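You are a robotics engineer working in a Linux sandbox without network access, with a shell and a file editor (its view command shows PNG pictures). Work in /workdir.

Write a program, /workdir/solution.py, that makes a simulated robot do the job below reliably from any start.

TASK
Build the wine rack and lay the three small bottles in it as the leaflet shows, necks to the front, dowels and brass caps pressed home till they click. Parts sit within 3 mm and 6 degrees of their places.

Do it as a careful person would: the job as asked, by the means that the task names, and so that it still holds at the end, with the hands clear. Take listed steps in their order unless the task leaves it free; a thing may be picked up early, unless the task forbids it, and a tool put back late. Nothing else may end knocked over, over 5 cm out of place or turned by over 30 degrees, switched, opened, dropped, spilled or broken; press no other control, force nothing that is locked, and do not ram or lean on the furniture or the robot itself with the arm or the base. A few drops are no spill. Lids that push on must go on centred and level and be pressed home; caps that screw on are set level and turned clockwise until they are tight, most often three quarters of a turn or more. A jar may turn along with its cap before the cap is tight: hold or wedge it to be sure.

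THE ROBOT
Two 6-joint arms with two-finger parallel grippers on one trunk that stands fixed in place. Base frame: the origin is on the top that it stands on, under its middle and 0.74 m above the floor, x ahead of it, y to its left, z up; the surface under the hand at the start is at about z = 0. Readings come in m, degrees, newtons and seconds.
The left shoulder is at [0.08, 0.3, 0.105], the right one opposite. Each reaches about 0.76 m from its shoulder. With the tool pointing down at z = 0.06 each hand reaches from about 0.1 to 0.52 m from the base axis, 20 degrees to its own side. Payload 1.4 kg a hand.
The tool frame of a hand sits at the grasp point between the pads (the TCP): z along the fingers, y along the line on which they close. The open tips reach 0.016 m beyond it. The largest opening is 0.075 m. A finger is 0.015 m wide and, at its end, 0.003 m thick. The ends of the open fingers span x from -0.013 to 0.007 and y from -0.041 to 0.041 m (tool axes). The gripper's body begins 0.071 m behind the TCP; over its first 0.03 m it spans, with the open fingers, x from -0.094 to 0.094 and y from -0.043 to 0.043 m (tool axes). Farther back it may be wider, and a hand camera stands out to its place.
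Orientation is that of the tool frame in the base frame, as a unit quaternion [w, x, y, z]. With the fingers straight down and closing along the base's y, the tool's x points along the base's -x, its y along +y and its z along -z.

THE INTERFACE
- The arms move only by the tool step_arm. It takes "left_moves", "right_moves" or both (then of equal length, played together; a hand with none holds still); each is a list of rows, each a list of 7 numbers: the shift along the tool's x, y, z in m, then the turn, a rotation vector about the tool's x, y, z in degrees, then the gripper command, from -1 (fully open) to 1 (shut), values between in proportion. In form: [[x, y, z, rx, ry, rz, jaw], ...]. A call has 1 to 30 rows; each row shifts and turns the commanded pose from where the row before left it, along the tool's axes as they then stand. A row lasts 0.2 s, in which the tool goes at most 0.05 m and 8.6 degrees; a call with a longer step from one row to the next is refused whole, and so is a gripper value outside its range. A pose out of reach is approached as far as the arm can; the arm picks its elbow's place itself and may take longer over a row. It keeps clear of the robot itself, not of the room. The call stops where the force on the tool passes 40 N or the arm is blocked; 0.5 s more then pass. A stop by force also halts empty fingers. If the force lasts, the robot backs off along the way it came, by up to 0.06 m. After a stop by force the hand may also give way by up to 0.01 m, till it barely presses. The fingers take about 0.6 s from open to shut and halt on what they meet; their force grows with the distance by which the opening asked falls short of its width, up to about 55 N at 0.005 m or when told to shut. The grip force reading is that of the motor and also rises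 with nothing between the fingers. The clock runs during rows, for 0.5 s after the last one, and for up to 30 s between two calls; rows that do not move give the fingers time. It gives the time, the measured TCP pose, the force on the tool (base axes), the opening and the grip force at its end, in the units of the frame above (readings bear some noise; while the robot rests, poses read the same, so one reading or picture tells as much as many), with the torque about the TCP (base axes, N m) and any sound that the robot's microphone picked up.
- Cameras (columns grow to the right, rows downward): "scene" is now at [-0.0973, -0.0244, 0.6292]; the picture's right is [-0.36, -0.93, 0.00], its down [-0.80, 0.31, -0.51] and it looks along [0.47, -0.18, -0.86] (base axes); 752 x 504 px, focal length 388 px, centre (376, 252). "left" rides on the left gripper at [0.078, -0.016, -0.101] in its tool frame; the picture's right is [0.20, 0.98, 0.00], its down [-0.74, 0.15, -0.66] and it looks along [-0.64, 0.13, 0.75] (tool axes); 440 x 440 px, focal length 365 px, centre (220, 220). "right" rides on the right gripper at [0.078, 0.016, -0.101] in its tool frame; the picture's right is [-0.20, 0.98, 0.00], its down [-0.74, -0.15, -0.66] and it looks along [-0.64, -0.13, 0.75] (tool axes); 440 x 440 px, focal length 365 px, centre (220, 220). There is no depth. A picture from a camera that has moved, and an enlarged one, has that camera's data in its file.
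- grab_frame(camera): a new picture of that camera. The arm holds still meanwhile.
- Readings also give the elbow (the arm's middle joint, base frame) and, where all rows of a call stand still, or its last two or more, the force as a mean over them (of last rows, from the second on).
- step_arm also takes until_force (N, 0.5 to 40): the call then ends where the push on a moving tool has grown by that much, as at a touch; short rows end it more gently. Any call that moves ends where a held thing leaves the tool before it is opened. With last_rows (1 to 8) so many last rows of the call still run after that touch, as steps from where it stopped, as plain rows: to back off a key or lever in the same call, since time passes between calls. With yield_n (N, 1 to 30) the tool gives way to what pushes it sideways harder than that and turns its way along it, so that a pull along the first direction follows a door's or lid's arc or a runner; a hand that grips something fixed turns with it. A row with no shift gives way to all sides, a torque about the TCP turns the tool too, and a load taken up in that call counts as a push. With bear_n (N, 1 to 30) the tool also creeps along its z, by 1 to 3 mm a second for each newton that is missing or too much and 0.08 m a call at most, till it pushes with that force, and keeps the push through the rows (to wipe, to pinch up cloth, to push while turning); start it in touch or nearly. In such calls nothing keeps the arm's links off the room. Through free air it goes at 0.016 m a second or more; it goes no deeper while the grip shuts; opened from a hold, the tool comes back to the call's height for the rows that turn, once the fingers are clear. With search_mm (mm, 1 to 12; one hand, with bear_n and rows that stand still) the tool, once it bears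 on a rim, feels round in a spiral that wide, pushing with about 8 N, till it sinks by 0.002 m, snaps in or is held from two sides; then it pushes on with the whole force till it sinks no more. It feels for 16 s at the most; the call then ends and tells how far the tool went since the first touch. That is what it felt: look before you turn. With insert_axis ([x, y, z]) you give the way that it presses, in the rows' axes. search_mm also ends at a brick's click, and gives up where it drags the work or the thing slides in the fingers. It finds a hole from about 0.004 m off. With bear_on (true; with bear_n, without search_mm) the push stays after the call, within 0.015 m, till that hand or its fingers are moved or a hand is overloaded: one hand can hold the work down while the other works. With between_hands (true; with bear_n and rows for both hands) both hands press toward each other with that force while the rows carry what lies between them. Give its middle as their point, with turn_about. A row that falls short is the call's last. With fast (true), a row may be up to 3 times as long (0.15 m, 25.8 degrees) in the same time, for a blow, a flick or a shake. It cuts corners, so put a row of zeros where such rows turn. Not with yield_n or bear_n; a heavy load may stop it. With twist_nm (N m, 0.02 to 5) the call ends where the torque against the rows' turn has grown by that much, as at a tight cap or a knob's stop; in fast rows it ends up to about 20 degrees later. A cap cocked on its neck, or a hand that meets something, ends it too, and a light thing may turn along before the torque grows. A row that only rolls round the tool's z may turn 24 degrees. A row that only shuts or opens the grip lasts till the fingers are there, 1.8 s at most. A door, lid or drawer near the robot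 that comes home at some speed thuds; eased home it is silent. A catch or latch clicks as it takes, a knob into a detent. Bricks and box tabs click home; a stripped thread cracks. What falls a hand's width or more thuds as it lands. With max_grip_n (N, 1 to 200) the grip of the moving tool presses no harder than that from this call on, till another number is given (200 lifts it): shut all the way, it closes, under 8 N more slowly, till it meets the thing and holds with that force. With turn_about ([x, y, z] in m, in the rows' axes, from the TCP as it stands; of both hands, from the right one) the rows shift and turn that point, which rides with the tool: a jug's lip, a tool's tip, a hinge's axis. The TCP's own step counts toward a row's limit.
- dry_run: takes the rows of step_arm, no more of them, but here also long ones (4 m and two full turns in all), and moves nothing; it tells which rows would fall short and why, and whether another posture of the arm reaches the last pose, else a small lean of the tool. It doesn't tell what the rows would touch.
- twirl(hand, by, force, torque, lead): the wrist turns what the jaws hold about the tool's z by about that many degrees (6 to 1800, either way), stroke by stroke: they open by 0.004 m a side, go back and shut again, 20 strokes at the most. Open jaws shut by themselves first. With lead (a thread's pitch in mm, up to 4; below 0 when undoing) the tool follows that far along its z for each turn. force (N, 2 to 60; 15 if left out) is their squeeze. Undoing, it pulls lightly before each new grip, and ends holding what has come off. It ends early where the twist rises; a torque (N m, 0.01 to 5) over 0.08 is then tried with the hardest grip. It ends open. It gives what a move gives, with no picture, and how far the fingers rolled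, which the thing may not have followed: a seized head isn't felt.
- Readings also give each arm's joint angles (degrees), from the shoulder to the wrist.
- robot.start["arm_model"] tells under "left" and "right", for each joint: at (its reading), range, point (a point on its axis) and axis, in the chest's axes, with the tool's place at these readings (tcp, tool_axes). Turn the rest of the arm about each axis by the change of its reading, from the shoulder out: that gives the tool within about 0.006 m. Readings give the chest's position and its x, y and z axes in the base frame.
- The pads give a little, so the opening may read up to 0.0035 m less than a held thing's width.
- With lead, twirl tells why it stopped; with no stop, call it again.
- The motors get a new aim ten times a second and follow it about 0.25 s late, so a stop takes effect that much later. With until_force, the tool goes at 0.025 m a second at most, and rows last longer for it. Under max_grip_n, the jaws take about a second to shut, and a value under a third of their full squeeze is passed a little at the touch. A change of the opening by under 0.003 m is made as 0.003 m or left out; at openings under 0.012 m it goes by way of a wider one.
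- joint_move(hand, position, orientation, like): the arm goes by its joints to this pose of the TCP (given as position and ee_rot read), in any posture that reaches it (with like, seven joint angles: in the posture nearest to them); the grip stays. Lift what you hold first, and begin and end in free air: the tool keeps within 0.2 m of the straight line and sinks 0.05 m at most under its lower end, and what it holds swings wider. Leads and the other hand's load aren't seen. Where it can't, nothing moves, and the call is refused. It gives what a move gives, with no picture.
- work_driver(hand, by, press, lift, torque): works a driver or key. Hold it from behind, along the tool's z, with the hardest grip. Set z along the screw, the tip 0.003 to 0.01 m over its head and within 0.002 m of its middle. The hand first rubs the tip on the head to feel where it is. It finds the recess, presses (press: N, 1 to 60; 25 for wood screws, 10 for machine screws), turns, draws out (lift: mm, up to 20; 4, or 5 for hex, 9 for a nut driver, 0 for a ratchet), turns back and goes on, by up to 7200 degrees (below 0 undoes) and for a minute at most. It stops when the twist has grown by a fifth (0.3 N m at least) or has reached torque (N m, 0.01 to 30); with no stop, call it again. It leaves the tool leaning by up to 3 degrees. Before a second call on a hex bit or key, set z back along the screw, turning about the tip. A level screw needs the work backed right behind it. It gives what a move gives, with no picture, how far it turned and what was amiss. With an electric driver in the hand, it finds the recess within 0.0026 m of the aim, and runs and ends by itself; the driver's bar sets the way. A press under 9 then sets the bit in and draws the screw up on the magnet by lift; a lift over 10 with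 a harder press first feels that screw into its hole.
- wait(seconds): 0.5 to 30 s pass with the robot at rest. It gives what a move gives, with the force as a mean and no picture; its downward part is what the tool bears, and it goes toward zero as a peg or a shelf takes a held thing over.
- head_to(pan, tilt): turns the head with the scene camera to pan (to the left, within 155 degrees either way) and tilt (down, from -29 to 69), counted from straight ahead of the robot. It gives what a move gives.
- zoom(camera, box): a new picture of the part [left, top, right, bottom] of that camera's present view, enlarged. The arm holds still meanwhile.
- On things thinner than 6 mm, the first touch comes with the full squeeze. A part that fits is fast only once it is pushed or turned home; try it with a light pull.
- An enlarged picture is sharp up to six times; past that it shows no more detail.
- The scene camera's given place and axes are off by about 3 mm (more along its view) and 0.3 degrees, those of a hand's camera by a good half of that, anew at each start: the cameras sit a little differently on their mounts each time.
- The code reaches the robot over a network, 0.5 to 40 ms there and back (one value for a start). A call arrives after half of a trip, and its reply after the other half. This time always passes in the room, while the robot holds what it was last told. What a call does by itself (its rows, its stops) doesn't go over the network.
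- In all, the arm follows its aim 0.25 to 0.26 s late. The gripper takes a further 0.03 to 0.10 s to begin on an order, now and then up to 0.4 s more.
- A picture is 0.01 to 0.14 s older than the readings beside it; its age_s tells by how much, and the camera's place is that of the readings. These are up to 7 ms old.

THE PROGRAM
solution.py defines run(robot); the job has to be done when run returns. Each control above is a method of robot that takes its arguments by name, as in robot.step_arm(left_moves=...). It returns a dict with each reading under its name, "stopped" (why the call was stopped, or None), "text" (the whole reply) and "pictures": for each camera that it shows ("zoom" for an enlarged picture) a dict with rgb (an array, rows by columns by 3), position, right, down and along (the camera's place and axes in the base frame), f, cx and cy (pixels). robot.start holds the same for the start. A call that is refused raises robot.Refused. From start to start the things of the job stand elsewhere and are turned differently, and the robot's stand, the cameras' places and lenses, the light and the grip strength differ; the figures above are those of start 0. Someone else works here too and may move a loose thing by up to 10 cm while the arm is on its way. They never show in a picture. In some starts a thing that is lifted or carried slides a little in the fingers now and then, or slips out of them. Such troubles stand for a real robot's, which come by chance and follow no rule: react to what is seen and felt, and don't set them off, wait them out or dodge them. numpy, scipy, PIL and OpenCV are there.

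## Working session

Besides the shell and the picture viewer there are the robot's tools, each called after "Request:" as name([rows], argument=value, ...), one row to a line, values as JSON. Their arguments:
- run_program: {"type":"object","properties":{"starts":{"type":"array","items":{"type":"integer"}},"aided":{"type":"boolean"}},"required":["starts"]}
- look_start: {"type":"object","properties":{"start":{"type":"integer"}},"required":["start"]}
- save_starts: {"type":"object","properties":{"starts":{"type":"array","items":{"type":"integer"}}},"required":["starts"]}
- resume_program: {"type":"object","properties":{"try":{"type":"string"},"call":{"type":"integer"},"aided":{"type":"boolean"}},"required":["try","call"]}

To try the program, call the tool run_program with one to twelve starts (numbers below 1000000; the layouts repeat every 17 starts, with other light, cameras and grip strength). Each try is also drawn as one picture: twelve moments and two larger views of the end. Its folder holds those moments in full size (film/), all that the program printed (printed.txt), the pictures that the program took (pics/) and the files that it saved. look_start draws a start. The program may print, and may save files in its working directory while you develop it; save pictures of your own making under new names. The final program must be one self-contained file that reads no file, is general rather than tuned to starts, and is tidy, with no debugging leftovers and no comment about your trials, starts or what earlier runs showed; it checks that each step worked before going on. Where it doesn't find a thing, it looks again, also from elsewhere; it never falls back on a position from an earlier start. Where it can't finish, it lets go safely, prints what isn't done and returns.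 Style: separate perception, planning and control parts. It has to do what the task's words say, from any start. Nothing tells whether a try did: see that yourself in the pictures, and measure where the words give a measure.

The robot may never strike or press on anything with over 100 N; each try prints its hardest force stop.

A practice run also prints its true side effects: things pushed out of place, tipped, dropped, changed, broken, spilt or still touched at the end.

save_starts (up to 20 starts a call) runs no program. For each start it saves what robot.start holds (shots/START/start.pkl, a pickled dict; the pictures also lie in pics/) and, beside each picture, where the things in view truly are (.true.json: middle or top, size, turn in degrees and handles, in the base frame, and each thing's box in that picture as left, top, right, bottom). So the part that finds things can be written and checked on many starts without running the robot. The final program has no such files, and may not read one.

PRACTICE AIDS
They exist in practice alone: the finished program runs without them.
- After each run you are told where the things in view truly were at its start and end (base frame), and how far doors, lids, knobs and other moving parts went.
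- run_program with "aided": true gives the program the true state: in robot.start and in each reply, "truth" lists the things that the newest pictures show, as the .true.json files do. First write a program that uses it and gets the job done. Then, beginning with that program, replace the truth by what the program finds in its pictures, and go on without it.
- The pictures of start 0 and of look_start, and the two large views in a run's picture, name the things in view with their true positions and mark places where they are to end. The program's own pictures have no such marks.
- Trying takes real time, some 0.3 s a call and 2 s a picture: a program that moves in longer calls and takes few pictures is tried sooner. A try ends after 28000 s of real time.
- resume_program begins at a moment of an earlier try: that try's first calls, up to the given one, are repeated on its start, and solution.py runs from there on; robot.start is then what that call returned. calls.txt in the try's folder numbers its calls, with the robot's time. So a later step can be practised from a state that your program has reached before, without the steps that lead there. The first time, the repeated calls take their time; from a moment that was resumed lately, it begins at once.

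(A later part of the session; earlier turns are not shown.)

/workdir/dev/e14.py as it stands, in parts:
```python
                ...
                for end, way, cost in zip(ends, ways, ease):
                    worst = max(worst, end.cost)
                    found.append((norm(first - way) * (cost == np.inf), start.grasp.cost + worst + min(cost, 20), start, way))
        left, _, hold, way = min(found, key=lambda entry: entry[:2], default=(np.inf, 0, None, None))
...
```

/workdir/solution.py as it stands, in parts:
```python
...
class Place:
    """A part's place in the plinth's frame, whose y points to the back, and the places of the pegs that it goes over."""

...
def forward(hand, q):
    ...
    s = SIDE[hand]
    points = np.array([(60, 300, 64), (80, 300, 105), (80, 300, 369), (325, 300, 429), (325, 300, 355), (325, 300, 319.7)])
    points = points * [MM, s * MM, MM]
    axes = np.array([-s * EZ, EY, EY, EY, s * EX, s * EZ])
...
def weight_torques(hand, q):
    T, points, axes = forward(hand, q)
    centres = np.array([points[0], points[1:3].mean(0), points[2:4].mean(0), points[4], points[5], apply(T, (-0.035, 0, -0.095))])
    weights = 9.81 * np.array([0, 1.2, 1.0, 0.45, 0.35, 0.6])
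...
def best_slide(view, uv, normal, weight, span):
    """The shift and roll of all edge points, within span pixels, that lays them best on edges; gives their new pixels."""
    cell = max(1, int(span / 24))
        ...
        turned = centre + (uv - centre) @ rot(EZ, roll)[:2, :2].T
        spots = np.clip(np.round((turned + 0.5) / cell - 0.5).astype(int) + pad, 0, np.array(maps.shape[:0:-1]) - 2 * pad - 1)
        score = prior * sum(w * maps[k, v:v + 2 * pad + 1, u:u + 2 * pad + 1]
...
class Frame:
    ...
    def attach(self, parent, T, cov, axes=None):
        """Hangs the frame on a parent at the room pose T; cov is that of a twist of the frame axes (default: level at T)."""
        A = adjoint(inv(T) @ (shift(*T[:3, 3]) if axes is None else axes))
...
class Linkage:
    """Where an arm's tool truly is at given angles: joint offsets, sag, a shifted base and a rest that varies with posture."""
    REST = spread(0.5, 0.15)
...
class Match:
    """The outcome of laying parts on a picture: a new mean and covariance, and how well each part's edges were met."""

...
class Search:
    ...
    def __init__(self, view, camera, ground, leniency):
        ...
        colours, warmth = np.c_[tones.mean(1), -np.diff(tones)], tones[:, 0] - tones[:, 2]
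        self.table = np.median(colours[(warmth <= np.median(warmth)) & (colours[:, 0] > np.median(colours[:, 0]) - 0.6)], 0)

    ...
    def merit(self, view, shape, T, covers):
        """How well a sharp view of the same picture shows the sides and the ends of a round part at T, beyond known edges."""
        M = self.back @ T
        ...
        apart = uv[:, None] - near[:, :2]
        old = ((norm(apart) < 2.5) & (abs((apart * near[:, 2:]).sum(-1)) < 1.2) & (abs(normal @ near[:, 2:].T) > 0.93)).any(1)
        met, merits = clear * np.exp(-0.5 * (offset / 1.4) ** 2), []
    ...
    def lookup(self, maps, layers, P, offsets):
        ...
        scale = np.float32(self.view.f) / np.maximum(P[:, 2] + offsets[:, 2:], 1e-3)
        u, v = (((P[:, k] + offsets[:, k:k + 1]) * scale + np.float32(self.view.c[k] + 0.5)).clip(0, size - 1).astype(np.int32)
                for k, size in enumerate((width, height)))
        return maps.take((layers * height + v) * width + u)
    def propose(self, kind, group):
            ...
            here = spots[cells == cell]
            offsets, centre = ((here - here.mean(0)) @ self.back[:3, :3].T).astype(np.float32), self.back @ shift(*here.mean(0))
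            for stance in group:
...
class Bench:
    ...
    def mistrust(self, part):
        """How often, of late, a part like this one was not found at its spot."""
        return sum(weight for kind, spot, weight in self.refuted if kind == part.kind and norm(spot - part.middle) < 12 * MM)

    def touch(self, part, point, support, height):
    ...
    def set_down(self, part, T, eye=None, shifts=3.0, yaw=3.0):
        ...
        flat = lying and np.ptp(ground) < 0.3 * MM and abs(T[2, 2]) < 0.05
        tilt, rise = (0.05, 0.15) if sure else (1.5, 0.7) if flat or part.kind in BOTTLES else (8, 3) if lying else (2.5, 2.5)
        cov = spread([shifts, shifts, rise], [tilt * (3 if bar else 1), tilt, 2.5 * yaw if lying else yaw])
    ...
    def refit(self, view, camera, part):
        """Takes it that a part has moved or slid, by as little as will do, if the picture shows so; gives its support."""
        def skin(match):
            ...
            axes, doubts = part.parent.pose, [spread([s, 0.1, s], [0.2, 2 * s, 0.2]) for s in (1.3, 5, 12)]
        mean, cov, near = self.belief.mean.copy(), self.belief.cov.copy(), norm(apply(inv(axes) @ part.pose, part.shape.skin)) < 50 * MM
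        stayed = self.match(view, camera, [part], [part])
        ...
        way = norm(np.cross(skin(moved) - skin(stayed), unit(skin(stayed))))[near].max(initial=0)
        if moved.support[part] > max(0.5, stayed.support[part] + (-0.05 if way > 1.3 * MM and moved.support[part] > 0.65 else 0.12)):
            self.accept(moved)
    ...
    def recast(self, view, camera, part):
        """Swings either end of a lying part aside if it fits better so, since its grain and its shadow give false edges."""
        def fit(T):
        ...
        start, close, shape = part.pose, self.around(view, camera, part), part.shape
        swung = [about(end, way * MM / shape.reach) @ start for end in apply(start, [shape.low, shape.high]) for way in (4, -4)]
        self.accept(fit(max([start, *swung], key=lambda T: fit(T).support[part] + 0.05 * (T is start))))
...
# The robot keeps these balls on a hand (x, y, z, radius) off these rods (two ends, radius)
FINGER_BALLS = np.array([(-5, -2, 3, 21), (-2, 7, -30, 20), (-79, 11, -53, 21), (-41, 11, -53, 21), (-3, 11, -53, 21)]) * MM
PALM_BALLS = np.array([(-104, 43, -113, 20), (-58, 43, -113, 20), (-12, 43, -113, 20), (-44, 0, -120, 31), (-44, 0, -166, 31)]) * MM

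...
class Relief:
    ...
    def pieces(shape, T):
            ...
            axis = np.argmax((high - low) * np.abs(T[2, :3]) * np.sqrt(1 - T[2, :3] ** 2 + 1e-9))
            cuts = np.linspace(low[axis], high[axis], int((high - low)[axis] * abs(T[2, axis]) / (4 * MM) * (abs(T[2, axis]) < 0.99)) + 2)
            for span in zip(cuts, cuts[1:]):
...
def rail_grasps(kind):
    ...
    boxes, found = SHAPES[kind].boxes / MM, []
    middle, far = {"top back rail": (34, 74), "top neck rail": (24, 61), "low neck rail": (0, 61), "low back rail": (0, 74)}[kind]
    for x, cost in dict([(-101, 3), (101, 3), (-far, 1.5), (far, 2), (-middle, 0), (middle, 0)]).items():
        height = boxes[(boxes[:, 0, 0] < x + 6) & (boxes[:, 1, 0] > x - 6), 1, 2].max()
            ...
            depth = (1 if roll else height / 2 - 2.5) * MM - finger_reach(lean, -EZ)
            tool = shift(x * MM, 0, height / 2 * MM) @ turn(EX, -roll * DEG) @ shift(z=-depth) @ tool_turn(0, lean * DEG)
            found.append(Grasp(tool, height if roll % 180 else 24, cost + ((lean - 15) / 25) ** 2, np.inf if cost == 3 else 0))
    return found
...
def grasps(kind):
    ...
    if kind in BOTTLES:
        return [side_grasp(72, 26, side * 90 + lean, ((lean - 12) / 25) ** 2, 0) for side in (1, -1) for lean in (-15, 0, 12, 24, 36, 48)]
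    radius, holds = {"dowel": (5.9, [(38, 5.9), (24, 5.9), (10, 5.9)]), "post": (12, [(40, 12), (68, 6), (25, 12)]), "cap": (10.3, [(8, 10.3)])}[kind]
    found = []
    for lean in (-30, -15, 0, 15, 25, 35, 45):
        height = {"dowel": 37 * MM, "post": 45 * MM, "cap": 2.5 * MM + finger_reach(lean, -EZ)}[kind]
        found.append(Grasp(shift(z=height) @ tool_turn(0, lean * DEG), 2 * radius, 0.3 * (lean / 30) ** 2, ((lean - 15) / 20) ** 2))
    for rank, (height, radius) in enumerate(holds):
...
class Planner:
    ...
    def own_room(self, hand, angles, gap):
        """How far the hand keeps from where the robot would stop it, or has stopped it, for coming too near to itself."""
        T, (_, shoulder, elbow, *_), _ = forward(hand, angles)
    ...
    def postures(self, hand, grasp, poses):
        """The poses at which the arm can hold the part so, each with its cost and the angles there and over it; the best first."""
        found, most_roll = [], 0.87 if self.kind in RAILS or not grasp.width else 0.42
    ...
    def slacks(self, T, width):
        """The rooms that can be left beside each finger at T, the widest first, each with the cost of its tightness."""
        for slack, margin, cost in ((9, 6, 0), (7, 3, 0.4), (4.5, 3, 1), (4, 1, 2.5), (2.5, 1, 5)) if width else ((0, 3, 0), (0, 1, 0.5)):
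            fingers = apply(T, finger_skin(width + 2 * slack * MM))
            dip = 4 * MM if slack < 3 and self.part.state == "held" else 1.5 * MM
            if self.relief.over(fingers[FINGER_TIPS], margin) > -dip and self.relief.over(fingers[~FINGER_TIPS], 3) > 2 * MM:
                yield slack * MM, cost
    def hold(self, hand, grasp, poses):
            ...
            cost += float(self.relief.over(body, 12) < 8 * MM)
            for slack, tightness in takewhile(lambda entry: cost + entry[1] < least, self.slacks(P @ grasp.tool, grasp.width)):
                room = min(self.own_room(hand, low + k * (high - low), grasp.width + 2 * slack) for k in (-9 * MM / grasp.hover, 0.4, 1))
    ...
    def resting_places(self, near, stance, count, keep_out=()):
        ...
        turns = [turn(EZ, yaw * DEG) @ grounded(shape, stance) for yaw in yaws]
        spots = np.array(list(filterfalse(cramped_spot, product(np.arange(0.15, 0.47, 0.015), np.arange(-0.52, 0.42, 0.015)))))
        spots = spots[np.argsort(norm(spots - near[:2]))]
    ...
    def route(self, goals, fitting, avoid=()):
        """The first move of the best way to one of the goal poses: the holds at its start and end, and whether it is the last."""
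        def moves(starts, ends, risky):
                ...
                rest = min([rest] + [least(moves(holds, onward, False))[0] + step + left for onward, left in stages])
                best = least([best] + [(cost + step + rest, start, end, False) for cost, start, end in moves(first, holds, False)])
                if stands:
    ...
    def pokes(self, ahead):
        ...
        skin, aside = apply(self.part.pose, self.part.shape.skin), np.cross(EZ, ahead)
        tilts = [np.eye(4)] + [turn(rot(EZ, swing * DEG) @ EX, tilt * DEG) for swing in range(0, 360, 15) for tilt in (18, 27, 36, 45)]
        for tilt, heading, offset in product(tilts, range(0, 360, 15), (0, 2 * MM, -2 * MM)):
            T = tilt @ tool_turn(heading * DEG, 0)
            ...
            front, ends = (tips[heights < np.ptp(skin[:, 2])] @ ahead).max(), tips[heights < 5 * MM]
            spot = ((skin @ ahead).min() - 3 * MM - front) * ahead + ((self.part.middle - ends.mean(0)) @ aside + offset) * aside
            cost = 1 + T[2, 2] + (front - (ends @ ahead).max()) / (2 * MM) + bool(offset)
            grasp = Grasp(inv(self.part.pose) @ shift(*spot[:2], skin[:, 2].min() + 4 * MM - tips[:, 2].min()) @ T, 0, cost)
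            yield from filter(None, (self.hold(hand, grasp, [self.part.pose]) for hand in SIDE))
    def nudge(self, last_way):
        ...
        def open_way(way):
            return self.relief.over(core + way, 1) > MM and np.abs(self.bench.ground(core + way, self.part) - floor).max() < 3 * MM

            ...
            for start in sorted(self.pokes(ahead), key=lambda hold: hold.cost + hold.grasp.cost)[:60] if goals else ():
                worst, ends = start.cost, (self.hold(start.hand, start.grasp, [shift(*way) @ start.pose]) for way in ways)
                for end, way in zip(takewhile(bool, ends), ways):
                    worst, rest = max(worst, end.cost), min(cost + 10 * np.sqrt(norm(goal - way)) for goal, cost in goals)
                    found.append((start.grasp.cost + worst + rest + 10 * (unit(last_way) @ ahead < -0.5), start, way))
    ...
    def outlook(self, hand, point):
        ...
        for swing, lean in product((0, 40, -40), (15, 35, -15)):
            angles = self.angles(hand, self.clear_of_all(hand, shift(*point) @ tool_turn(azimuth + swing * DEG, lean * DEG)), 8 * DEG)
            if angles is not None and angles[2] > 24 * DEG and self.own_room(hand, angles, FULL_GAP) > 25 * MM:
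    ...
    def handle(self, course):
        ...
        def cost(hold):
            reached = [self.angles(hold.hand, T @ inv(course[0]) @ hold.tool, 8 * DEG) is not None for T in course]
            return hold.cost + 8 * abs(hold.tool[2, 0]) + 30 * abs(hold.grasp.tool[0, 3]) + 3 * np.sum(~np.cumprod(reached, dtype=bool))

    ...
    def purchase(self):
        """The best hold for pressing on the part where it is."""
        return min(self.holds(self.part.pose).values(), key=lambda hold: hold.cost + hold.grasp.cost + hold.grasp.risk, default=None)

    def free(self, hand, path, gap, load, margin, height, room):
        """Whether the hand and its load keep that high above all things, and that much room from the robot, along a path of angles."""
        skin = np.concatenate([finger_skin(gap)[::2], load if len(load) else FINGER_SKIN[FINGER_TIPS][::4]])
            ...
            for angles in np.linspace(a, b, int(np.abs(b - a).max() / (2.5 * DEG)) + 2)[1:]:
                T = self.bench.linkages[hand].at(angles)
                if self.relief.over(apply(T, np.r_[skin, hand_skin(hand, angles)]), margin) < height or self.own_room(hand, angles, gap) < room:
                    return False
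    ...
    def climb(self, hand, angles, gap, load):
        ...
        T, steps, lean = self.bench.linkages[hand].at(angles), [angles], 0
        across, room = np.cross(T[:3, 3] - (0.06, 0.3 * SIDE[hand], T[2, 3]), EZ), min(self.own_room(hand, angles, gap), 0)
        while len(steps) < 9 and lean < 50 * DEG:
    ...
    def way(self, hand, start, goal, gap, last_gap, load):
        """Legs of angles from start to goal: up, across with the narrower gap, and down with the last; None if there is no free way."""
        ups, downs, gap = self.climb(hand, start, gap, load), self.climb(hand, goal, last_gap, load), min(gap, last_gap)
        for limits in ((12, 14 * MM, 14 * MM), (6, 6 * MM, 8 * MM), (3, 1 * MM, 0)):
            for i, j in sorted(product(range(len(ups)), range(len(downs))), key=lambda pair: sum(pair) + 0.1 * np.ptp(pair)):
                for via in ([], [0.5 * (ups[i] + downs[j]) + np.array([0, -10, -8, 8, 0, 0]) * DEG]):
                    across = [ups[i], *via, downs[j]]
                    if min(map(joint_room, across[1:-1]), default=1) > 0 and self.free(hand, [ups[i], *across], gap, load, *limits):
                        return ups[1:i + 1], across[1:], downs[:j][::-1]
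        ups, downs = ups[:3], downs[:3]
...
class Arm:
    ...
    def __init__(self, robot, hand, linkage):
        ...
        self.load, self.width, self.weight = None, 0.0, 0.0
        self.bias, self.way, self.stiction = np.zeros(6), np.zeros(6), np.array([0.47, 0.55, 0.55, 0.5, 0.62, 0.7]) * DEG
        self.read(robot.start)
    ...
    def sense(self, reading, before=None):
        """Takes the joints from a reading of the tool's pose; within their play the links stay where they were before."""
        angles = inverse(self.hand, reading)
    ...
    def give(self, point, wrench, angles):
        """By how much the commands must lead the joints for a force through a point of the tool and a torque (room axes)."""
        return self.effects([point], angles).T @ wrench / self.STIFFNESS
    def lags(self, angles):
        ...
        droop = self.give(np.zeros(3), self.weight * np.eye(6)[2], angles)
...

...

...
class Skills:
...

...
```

```bash
cd /workdir; cat > /tmp/tidy.py <<'E'
import sys,re; sys.path.insert(0,'dev')
from ed import *
def sq(k,old,new):
    """replace ignoring whitespace differences"""
    p=path(k);s=open(p).read();pat=r'\s+'.join(map(re.escape,old.split()));m=list(re.finditer(pat,s));assert len(m)==1,(k,old[:60],len(m))
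    open(p,'w').write(s[:m[0].start()]+new+s[m[0].end():])
# docstrings
sq('20',"A part's place in the plinth's frame, whose y points to the back, and the places of the pegs that it goes over.","A part's place in the plinth's frame (y points to the back), and the places of the pegs that it goes over.")
sq('30',"The shift and roll of all edge points, within span pixels, that lays them best on edges; gives their new pixels.","The pixels of all edge points after the shift and roll, within span pixels, that lays them best on edges.")
sq('40',"Hangs the frame on a parent at the room pose T; cov is that of a twist of the frame axes (default: level at T).","Hangs the frame on a parent at the room pose T; cov is for a twist of the axes (default: level at T).")
sq('40',"Where an arm's tool truly is at given angles: joint offsets, sag, a shifted base and a rest that varies with posture.","Where an arm's tool truly is: joint offsets, sag, a shifted base and a rest that varies with the posture.")
sq('40',"The outcome of laying parts on a picture: a new mean and covariance, and how well each part's edges were met.","The outcome of laying parts on a picture: a new mean and covariance, and how well their edges were met.")
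sq('50',"How well a sharp view of the same picture shows the sides and the ends of a round part at T, beyond known edges.","How well a sharp view shows the sides and the ends of a round part at T, beyond the known edges.")
sq('55',"Takes it that a part has moved or slid, by as little as will do, if the picture shows so; gives its support.","Takes a part as having moved, by as little as will do, if the picture shows so; gives its support.")
sq('55',"Swings either end of a lying part aside if it fits better so, since its grain and its shadow give false edges.","Swings an end of a lying part aside if it fits better so, since grain and shadow give false edges.")
sq('60',"How far the hand keeps from where the robot would stop it, or has stopped it, for coming too near to itself.","How far the hand keeps from where the robot would stop it, or has stopped it, as too near to itself.")
sq('60',"The poses at which the arm can hold the part so, each with its cost and the angles there and over it; the best first.","The poses at which the arm can hold the part so, the best first, with cost and angles there and above.")
sq('60',"The first move of the best way to one of the goal poses: the holds at its start and end, and whether it is the last.","The best way to a goal pose: its cost, the two holds of its first move, and whether that is the last.")
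sq('60',"Whether the hand and its load keep that high above all things, and that much room from the robot, along a path of angles.","Whether hand and load keep that height over all things and that room from the robot on a path of angles.")
sq('60',"Legs of angles from start to goal: up, across with the narrower gap, and down with the last; None if there is no free way.","Legs of angles from start to goal: up, across with the narrower gap, and down with the last; or None.")
sq('70',"Takes the joints from a reading of the tool's pose; within their play the links stay where they were before.","Takes the joints from a reading of the tool's pose; within their play the links stay where they were.")
sq('70',"By how much the commands must lead the joints for a force through a point of the tool and a torque (room axes).","How far the commands must lead the joints for a force at a point of the tool and a torque (room axes).")
sq('70',"The commands that take the links along a path of angles; a joint that goes a little farther keeps its lead.","The commands that take the links along a path of angles; a joint that creeps on keeps its lead.")
sq('70',"Glides to T, and makes up for what is then missing, with less and less claim, unless something holds it back.","Glides to T and makes up for what is then missing, ever less strictly, unless something holds it back.")
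sq('80',"Takes in a picture, in which a load may have slid; it has to show these parts near where they were thought to be.","Takes in a picture, in which a load may have slid; it has to show these parts near their known places.")
sq('80',"Brings the open fingers over a part, looks, and lines them up if room is tight; gives the tool's pose for the hold.","Brings the open fingers over a part, looks, and lines them up if room is tight; gives the tool's goal.")
sq('80',"Carries the load to that height above the best of the goal poses, where a look has to show some parts; gives the hold.","Carries the load to that height over the best goal pose, where some parts must show; gives the hold.")
sq('80',"Drags the plinth to a level pose by a rail that is on it, or only to its middle by a dowel, about which it swivels.","Drags the plinth to a level pose by a rail on it, or just to that spot by a dowel, on which it swivels.")
# code
sq('20','''points = np.array([(60, 300, 64), (80, 300, 105), (80, 300, 369), (325, 300, 429), (325, 300, 355), (325, 300, 319.7)])
    points = points * [MM, s * MM, MM]''','''points = np.insert([(60, 64), (80, 105), (80, 369), (325, 429), (325, 355), (325, 319.7)], 1, 300 * s, 1) * MM''')
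sq('20','''centres = np.array([points[0], points[1:3].mean(0), points[2:4].mean(0), points[4], points[5], apply(T, (-0.035, 0, -0.095))])''','''gripper = apply(T, (-0.035, 0, -0.095))
    centres = np.array([points[0], points[1:3].mean(0), points[2:4].mean(0), points[4], points[5], gripper])''')
sq('30','''spots = np.clip(np.round((turned + 0.5) / cell - 0.5).astype(int) + pad, 0, np.array(maps.shape[:0:-1]) - 2 * pad - 1)''','''spots = np.round((turned + 0.5) / cell - 0.5).astype(int) + pad
        spots = np.clip(spots, 0, np.array(maps.shape[:0:-1]) - 2 * pad - 1)''')
sq('50','''self.table = np.median(colours[(warmth <= np.median(warmth)) & (colours[:, 0] > np.median(colours[:, 0]) - 0.6)], 0)''','''bare = (warmth <= np.median(warmth)) & (colours[:, 0] > np.median(colours[:, 0]) - 0.6)
        self.table = np.median(colours[bare], 0)''')
sq('50','''old = ((norm(apart) < 2.5) & (abs((apart * near[:, 2:]).sum(-1)) < 1.2) & (abs(normal @ near[:, 2:].T) > 0.93)).any(1)''','''in_line = (abs((apart * near[:, 2:]).sum(-1)) < 1.2) & (abs(normal @ near[:, 2:].T) > 0.93)
        old = (in_line & (norm(apart) < 2.5)).any(1)''')
sq('50','''u, v = (((P[:, k] + offsets[:, k:k + 1]) * scale + np.float32(self.view.c[k] + 0.5)).clip(0, size - 1).astype(np.int32)
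                for k, size in enumerate((width, height)))''','''u, v = ((P[:, k] + offsets[:, k:k + 1]) * scale + np.float32(self.view.c[k] + 0.5) for k in (0, 1))
        u, v = u.clip(0, width - 1).astype(np.int32), v.clip(0, height - 1).astype(np.int32)''')
sq('50','''offsets, centre = ((here - here.mean(0)) @ self.back[:3, :3].T).astype(np.float32), self.back @ shift(*here.mean(0))''','''centre = self.back @ shift(*here.mean(0))
            offsets = ((here - here.mean(0)) @ self.back[:3, :3].T).astype(np.float32)''')
sq('55','''tilt, rise = (0.05, 0.15) if sure else (1.5, 0.7) if flat or part.kind in BOTTLES else (8, 3) if lying else (2.5, 2.5)''','''if sure:
            tilt, rise = 0.05, 0.15
        elif flat or part.kind in BOTTLES:
            tilt, rise = 1.5, 0.7
        else:
            tilt, rise = (8, 3) if lying else (2.5, 2.5)''')
sq('55','''mean, cov, near = self.belief.mean.copy(), self.belief.cov.copy(), norm(apply(inv(axes) @ part.pose, part.shape.skin)) < 50 * MM''','''mean, cov = self.belief.mean.copy(), self.belief.cov.copy()
        near = norm(apply(inv(axes) @ part.pose, part.shape.skin)) < 50 * MM''')
sq('55','''return sum(weight for kind, spot, weight in self.refuted if kind == part.kind and norm(spot - part.middle) < 12 * MM)''','''return sum(weight for kind, spot, weight in self.refuted
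                   if kind == part.kind and norm(spot - part.middle) < 12 * MM)''')
sq('55','''if moved.support[part] > max(0.5, stayed.support[part] + (-0.05 if way > 1.3 * MM and moved.support[part] > 0.65 else 0.12)):''','''least_gain = -0.05 if way > 1.3 * MM and moved.support[part] > 0.65 else 0.12
        if moved.support[part] > max(0.5, stayed.support[part] + least_gain):''')
sq('55','''swung = [about(end, way * MM / shape.reach) @ start for end in apply(start, [shape.low, shape.high]) for way in (4, -4)]''','''ends = apply(start, [shape.low, shape.high])
        swung = [about(end, way * MM / shape.reach) @ start for end in ends for way in (4, -4)]''')
sq('60','''FINGER_BALLS = np.array([(-5, -2, 3, 21), (-2, 7, -30, 20), (-79, 11, -53, 21), (-41, 11, -53, 21), (-3, 11, -53, 21)]) * MM''','''FINGER_BALLS = np.array([(-5, -2, 3, 21), (-2, 7, -30, 20), *((x, 11, -53, 21) for x in (-79, -41, -3))]) * MM''')
sq('60','''PALM_BALLS = np.array([(-104, 43, -113, 20), (-58, 43, -113, 20), (-12, 43, -113, 20), (-44, 0, -120, 31), (-44, 0, -166, 31)]) * MM''','''PALM_BALLS = np.array([*((x, 43, -113, 20) for x in (-104, -58, -12)), (-44, 0, -120, 31), (-44, 0, -166, 31)]) * MM''')
sq('60','''cuts = np.linspace(low[axis], high[axis], int((high - low)[axis] * abs(T[2, axis]) / (4 * MM) * (abs(T[2, axis]) < 0.99)) + 2)''','''rise = (high - low)[axis] * abs(T[2, axis]) * (abs(T[2, axis]) < 0.99)
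            cuts = np.linspace(low[axis], high[axis], int(rise / (4 * MM)) + 2)''')
sq('60','''middle, far = {"top back rail": (34, 74), "top neck rail": (24, 61), "low neck rail": (0, 61), "low back rail": (0, 74)}[kind]''','''middle, far = {"top back rail": (34, 74), "top neck rail": (24, 61),
                   "low back rail": (0, 74), "low neck rail": (0, 61)}[kind]''')
sq('60','''tool = shift(x * MM, 0, height / 2 * MM) @ turn(EX, -roll * DEG) @ shift(z=-depth) @ tool_turn(0, lean * DEG)
            found.append(Grasp(tool, height if roll % 180 else 24, cost + ((lean - 15) / 25) ** 2, np.inf if cost == 3 else 0))''','''side = shift(x * MM, 0, height / 2 * MM) @ turn(EX, -roll * DEG)
            found.append(Grasp(side @ shift(z=-depth) @ tool_turn(0, lean * DEG), height if roll % 180 else 24,
                               cost + ((lean - 15) / 25) ** 2, np.inf if cost == 3 else 0))''')
sq('60','''return [side_grasp(72, 26, side * 90 + lean, ((lean - 12) / 25) ** 2, 0) for side in (1, -1) for lean in (-15, 0, 12, 24, 36, 48)]''','''return [side_grasp(72, 26, side * 90 + lean, ((lean - 12) / 25) ** 2, 0)
                for side in (1, -1) for lean in (-15, 0, 12, 24, 36, 48)]''')
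sq('60','''radius, holds = {"dowel": (5.9, [(38, 5.9), (24, 5.9), (10, 5.9)]), "post": (12, [(40, 12), (68, 6), (25, 12)]), "cap": (10.3, [(8, 10.3)])}[kind]''','''radius, holds = {"dowel": (5.9, [(38, 5.9), (24, 5.9), (10, 5.9)]),
                     "post": (12, [(40, 12), (68, 6), (25, 12)]),
                     "cap": (10.3, [(8, 10.3)])}[kind]''')
sq('60','''found.append(Grasp(shift(z=height) @ tool_turn(0, lean * DEG), 2 * radius, 0.3 * (lean / 30) ** 2, ((lean - 15) / 20) ** 2))''','''tool = shift(z=height) @ tool_turn(0, lean * DEG)
        found.append(Grasp(tool, 2 * radius, 0.3 * (lean / 30) ** 2, ((lean - 15) / 20) ** 2))''')
sq('60','''for slack, margin, cost in ((9, 6, 0), (7, 3, 0.4), (4.5, 3, 1), (4, 1, 2.5), (2.5, 1, 5)) if width else ((0, 3, 0), (0, 1, 0.5)):''','''choices = ((9, 6, 0), (7, 3, 0.4), (4.5, 3, 1), (4, 1, 2.5), (2.5, 1, 5)) if width else ((0, 3, 0), (0, 1, 0.5))
        for slack, margin, cost in choices:''')
sq('60','''if self.relief.over(fingers[FINGER_TIPS], margin) > -dip and self.relief.over(fingers[~FINGER_TIPS], 3) > 2 * MM:''','''tips, roots = fingers[FINGER_TIPS], fingers[~FINGER_TIPS]
            if self.relief.over(tips, margin) > -dip and self.relief.over(roots, 3) > 2 * MM:''')
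sq('60','''for slack, tightness in takewhile(lambda entry: cost + entry[1] < least, self.slacks(P @ grasp.tool, grasp.width)):''','''for slack, tightness in self.slacks(P @ grasp.tool, grasp.width):
                if cost + tightness >= least:
                    break''')
sq('60','''spots = np.array(list(filterfalse(cramped_spot, product(np.arange(0.15, 0.47, 0.015), np.arange(-0.52, 0.42, 0.015)))))''','''grid = product(np.arange(0.15, 0.47, 0.015), np.arange(-0.52, 0.42, 0.015))
        spots = np.array(list(filterfalse(cramped_spot, grid)))''')
sq('60','''best = least([best] + [(cost + step + rest, start, end, False) for cost, start, end in moves(first, holds, False)])''','''firsts = [(cost + step + rest, start, end, False) for cost, start, end in moves(first, holds, False)]
                best = least([best, *firsts])''')
sq('60','''tilts = [np.eye(4)] + [turn(rot(EZ, swing * DEG) @ EX, tilt * DEG) for swing in range(0, 360, 15) for tilt in (18, 27, 36, 45)]
        for tilt, heading, offset in product(tilts, range(0, 360, 15), (0, 2 * MM, -2 * MM)):''','''tilts = [turn(rot(EZ, swing * DEG) @ EX, tilt * DEG)
                 for swing in range(0, 360, 15) for tilt in (18, 27, 36, 45)]
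        for tilt, heading, offset in product([np.eye(4), *tilts], range(0, 360, 15), (0, 2 * MM, -2 * MM)):''')
sq('60','''spot = ((skin @ ahead).min() - 3 * MM - front) * ahead + ((self.part.middle - ends.mean(0)) @ aside + offset) * aside''','''spot = ((skin @ ahead).min() - 3 * MM - front) * ahead
            spot += ((self.part.middle - ends.mean(0)) @ aside + offset) * aside
            spot[2] = skin[:, 2].min() + 4 * MM - tips[:, 2].min()''')
sq('60','''grasp = Grasp(inv(self.part.pose) @ shift(*spot[:2], skin[:, 2].min() + 4 * MM - tips[:, 2].min()) @ T, 0, cost)''','''grasp = Grasp(inv(self.part.pose) @ shift(*spot) @ T, 0, cost)''')
sq('60','''return self.relief.over(core + way, 1) > MM and np.abs(self.bench.ground(core + way, self.part) - floor).max() < 3 * MM''','''return (self.relief.over(core + way, 1) > MM
                    and np.abs(self.bench.ground(core + way, self.part) - floor).max() < 3 * MM)''')
sq('60','''worst, ends = start.cost, (self.hold(start.hand, start.grasp, [shift(*way) @ start.pose]) for way in ways)''','''worst = start.cost
                ends = (self.hold(start.hand, start.grasp, [shift(*way) @ start.pose]) for way in ways)''')
sq('60','''worst, rest = max(worst, end.cost), min(cost + 10 * np.sqrt(norm(goal - way)) for goal, cost in goals)''','''worst = max(worst, end.cost)
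                    rest = min(cost + 10 * np.sqrt(norm(goal - way)) for goal, cost in goals)''')
sq('60','''angles = self.angles(hand, self.clear_of_all(hand, shift(*point) @ tool_turn(azimuth + swing * DEG, lean * DEG)), 8 * DEG)''','''T = self.clear_of_all(hand, shift(*point) @ tool_turn(azimuth + swing * DEG, lean * DEG))
            angles = self.angles(hand, T, 8 * DEG)''')
sq('60','''return hold.cost + 8 * abs(hold.tool[2, 0]) + 30 * abs(hold.grasp.tool[0, 3]) + 3 * np.sum(~np.cumprod(reached, dtype=bool))''','''short = np.sum(~np.cumprod(reached, dtype=bool))
            return hold.cost + 8 * abs(hold.tool[2, 0]) + 30 * abs(hold.grasp.tool[0, 3]) + 3 * short''')
sq('60','''return min(self.holds(self.part.pose).values(), key=lambda hold: hold.cost + hold.grasp.cost + hold.grasp.risk, default=None)''','''holds = self.holds(self.part.pose).values()
        return min(holds, key=lambda hold: hold.cost + hold.grasp.cost + hold.grasp.risk, default=None)''')
sq('60','''T = self.bench.linkages[hand].at(angles)
                if self.relief.over(apply(T, np.r_[skin, hand_skin(hand, angles)]), margin) < height or self.own_room(hand, angles, gap) < room:''','''X = apply(self.bench.linkages[hand].at(angles), np.r_[skin, hand_skin(hand, angles)])
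                if self.relief.over(X, margin) < height or self.own_room(hand, angles, gap) < room:''')
sq('60','''across, room = np.cross(T[:3, 3] - (0.06, 0.3 * SIDE[hand], T[2, 3]), EZ), min(self.own_room(hand, angles, gap), 0)''','''across = np.cross(T[:3, 3] - (0.06, 0.3 * SIDE[hand], T[2, 3]), EZ)
        room = min(self.own_room(hand, angles, gap), 0)''')
sq('60','''ups, downs, gap = self.climb(hand, start, gap, load), self.climb(hand, goal, last_gap, load), min(gap, last_gap)
        for limits in ((12, 14 * MM, 14 * MM), (6, 6 * MM, 8 * MM), (3, 1 * MM, 0)):
            for i, j in sorted(product(range(len(ups)), range(len(downs))), key=lambda pair: sum(pair) + 0.1 * np.ptp(pair)):
                for via in ([], [0.5 * (ups[i] + downs[j]) + np.array([0, -10, -8, 8, 0, 0]) * DEG]):
                    across = [ups[i], *via, downs[j]]
                    if min(map(joint_room, across[1:-1]), default=1) > 0 and self.free(hand, [ups[i], *across], gap, load, *limits):
                        return ups[1:i + 1], across[1:], downs[:j][::-1]''','''ups, downs, gap = self.climb(hand, start, gap, load), self.climb(hand, goal, last_gap, load), min(gap, last_gap)
        pairs = sorted(product(range(len(ups)), range(len(downs))), key=lambda pair: sum(pair) + 0.1 * np.ptp(pair))
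        for limits, (i, j) in product(((12, 14 * MM, 14 * MM), (6, 6 * MM, 8 * MM), (3, 1 * MM, 0)), pairs):
            arch = 0.5 * (ups[i] + downs[j]) + np.array([0, -10, -8, 8, 0, 0]) * DEG
            for across in ([downs[j]], [arch, downs[j]])[:1 + (joint_room(arch) > 0)]:
                if self.free(hand, [ups[i], ups[i], *across], gap, load, *limits):
                    return ups[1:i + 1], across, downs[:j][::-1]''')
sq('70','''self.bias, self.way, self.stiction = np.zeros(6), np.zeros(6), np.array([0.47, 0.55, 0.55, 0.5, 0.62, 0.7]) * DEG''','''self.bias, self.way = np.zeros(6), np.zeros(6)
        self.stiction = np.array([0.47, 0.55, 0.55, 0.5, 0.62, 0.7]) * DEG''')
sq('70','''return self.bias + droop, self.stiction + 0.12 * np.abs(weight_torques(self.hand, angles) / self.STIFFNESS - droop)''','''borne = np.abs(weight_torques(self.hand, angles) / self.STIFFNESS - droop)
        return self.bias + droop, self.stiction + 0.12 * borne''')
sq('70','''moved = (np.abs(self.motors - motors) > 0.5 * DEG) & (np.abs(path[-1] - path[len(path) // 2 - 1]) > 0.3 * DEG)''','''late = path[-1] - path[len(path) // 2 - 1]
            moved = (np.abs(self.motors - motors) > 0.5 * DEG) & (np.abs(late) > 0.3 * DEG)''')
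sq('70','''fine = np.concatenate([np.linspace(a, b, 4, endpoint=False) for a, b in zip(corners, corners[1:])] + [corners[-1:]])''','''fine = [np.linspace(a, b, 4, endpoint=False) for a, b in zip(corners, corners[1:])]
            fine = np.concatenate([*fine, corners[-1:]])''')
sq('70','''rows = max(norm(step[:3]), 0.15 * norm(step[3:]), 0.35 * np.abs(self.reach(T) - self.angles)[:3].max()) / (0.2 * speed)''','''length = max(norm(step[:3]), 0.15 * norm(step[3:]), 0.35 * np.abs(self.reach(T) - self.angles)[:3].max())
        rows = length / (0.2 * speed)''')
sq('70','''self.follow([*np.linspace(self.angles, touch + extra, 4)[1:], *np.linspace(touch + extra, deep + extra, 4)], free=False)''','''path = [*np.linspace(self.angles, touch + extra, 4)[1:], *np.linspace(touch + extra, deep + extra, 4)]
        self.follow(path, free=False)''')
sq('80','''clear = max(apply(part.pose, part.shape.skin)[:, 2].max() + 6 * MM - apply(part.pose @ local, tips)[0, 2], 10 * MM)''','''top = apply(part.pose, part.shape.skin)[:, 2].max()
            clear = max(top + 6 * MM - apply(part.pose @ local, tips)[0, 2], 10 * MM)''')
sq('80','''support, top = (place.pegs[0].part, place.pegs[0].part.shape.length) if place.pegs else (self.bench.plinth, 16 * MM)
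                self.bench.touch(part, place.mouths[0], support, top - 0.5 * MM)''','''support = place.pegs[0].part if place.pegs else self.bench.plinth
                top = support.shape.length if place.pegs else support.shape.high[2]
                self.bench.touch(part, place.mouths[0], support, top - 0.5 * MM)''')
sq('90','''return "is not square" if aside > (2.2 if place.local[2, 3] < 20 * MM or place.kind in BOTTLES else 4) * MM else None''','''play = 2.2 * MM if place.local[2, 3] < 20 * MM or place.kind in BOTTLES else 4 * MM
        return "is not square" if aside > play else None''')
sq('90','''for part in sorted(self.loose(place.kind), key=lambda part: (not part.upright, norm(part.middle - home[:3, 3]))):''','''parts = sorted(self.loose(place.kind), key=lambda part: (not part.upright, norm(part.middle - home[:3, 3])))
            for part in parts:''')
sq('90','''self.mishaps = (Missed, robot.Refused, np.linalg.LinAlgError)''','''self.mishaps = (Missed, robot.Refused, ValueError, LookupError)''')
sq('90','''def report(self):
        for place in chain(*self.bench.steps):
            if flaw := self.flaw(place) if place.part else "is not in its place":
                print(f"Not done: a {place.kind} {flaw}.")''','''def report(self):
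        undone = [f"Not done: a {place.kind} {flaw}." for place in chain(*self.bench.steps)
                  if (flaw := self.flaw(place) if place.part else "is not in its place")]
        print("\\n".join(undone) or "The rack is built and the three bottles lie in it.")''')
s=open('src/10_geometry.py').read()
open('src/10_geometry.py','w').write('''"""Builds the wine rack as its leaflet shows and lays the three bottles in it, necks to the robot.

Perception lays the edges of the kit's models on the pictures; one Kalman filter keeps the places of all parts together
with the errors of the arms and the cameras. Planning picks hands, grasps, resting places and free ways. Control moves
the soft joints and checks each step by look, feel or click. The job at the end chooses the next step from what is on
the bench, so that a part that slips or is moved is looked for and taken again.
"""
'''+s)
E
python /tmp/tidy.py && dev/mk.sh final; awk 'length>120' solution.py; cd dev; for r in 033_start523 033_start514; do python replay.py $r 0 > /tmp/a.txt; diff <(sed -E 's/cpu ?[0-9.]+//' /tmp/rp/dev.txt) <(sed -E 's/cpu ?[0-9.]+//' ../runs/$r/dev.txt) | head -8;  wc -l /tmp/rp/dev.txt ../runs/$r/dev.txt | head -2; done
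```

```text
built
420c420
< 588 803s      aim: off 0.6 F [5.3 5.5 3.9] gap 19.6 cap1 at [-95.4 -60.  124. ] ax [-0.4  0.4] 
---
> 588 803s      aim: off 0.6 F [5.3 5.5 3.9] gap 19.6 cap1 at [-95.4 -60.  124. ] ax [-0.4  0.3] 
  495 /tmp/rp/dev.txt
  495 ../runs/033_start523/dev.txt
199,200c199,200
< 283 388s     look right f364 n10  post3 0.69 d[-0.7  0.1 -0.5]
< 283 388s       inhand [-0.3  0.1 45.8] lean 15.8 roll -0.1 
---
> 283 388s     look right f364 n10  post3 0.70 d[-0.7  0.1 -0.5]
> 283 388s       inhand [-0.3  0.1 45.9] lean 15.8 roll -0.1 
251c251
< 349 481s      look right f364 n4  parts_board 0.71|post0 0.86
  414 /tmp/rp/dev.txt
  414 ../runs/033_start514/dev.txt
```

```bash
cd /workdir; cp -r src src_bak13; dev/mk.sh 'dict()'
```

```text
built
```

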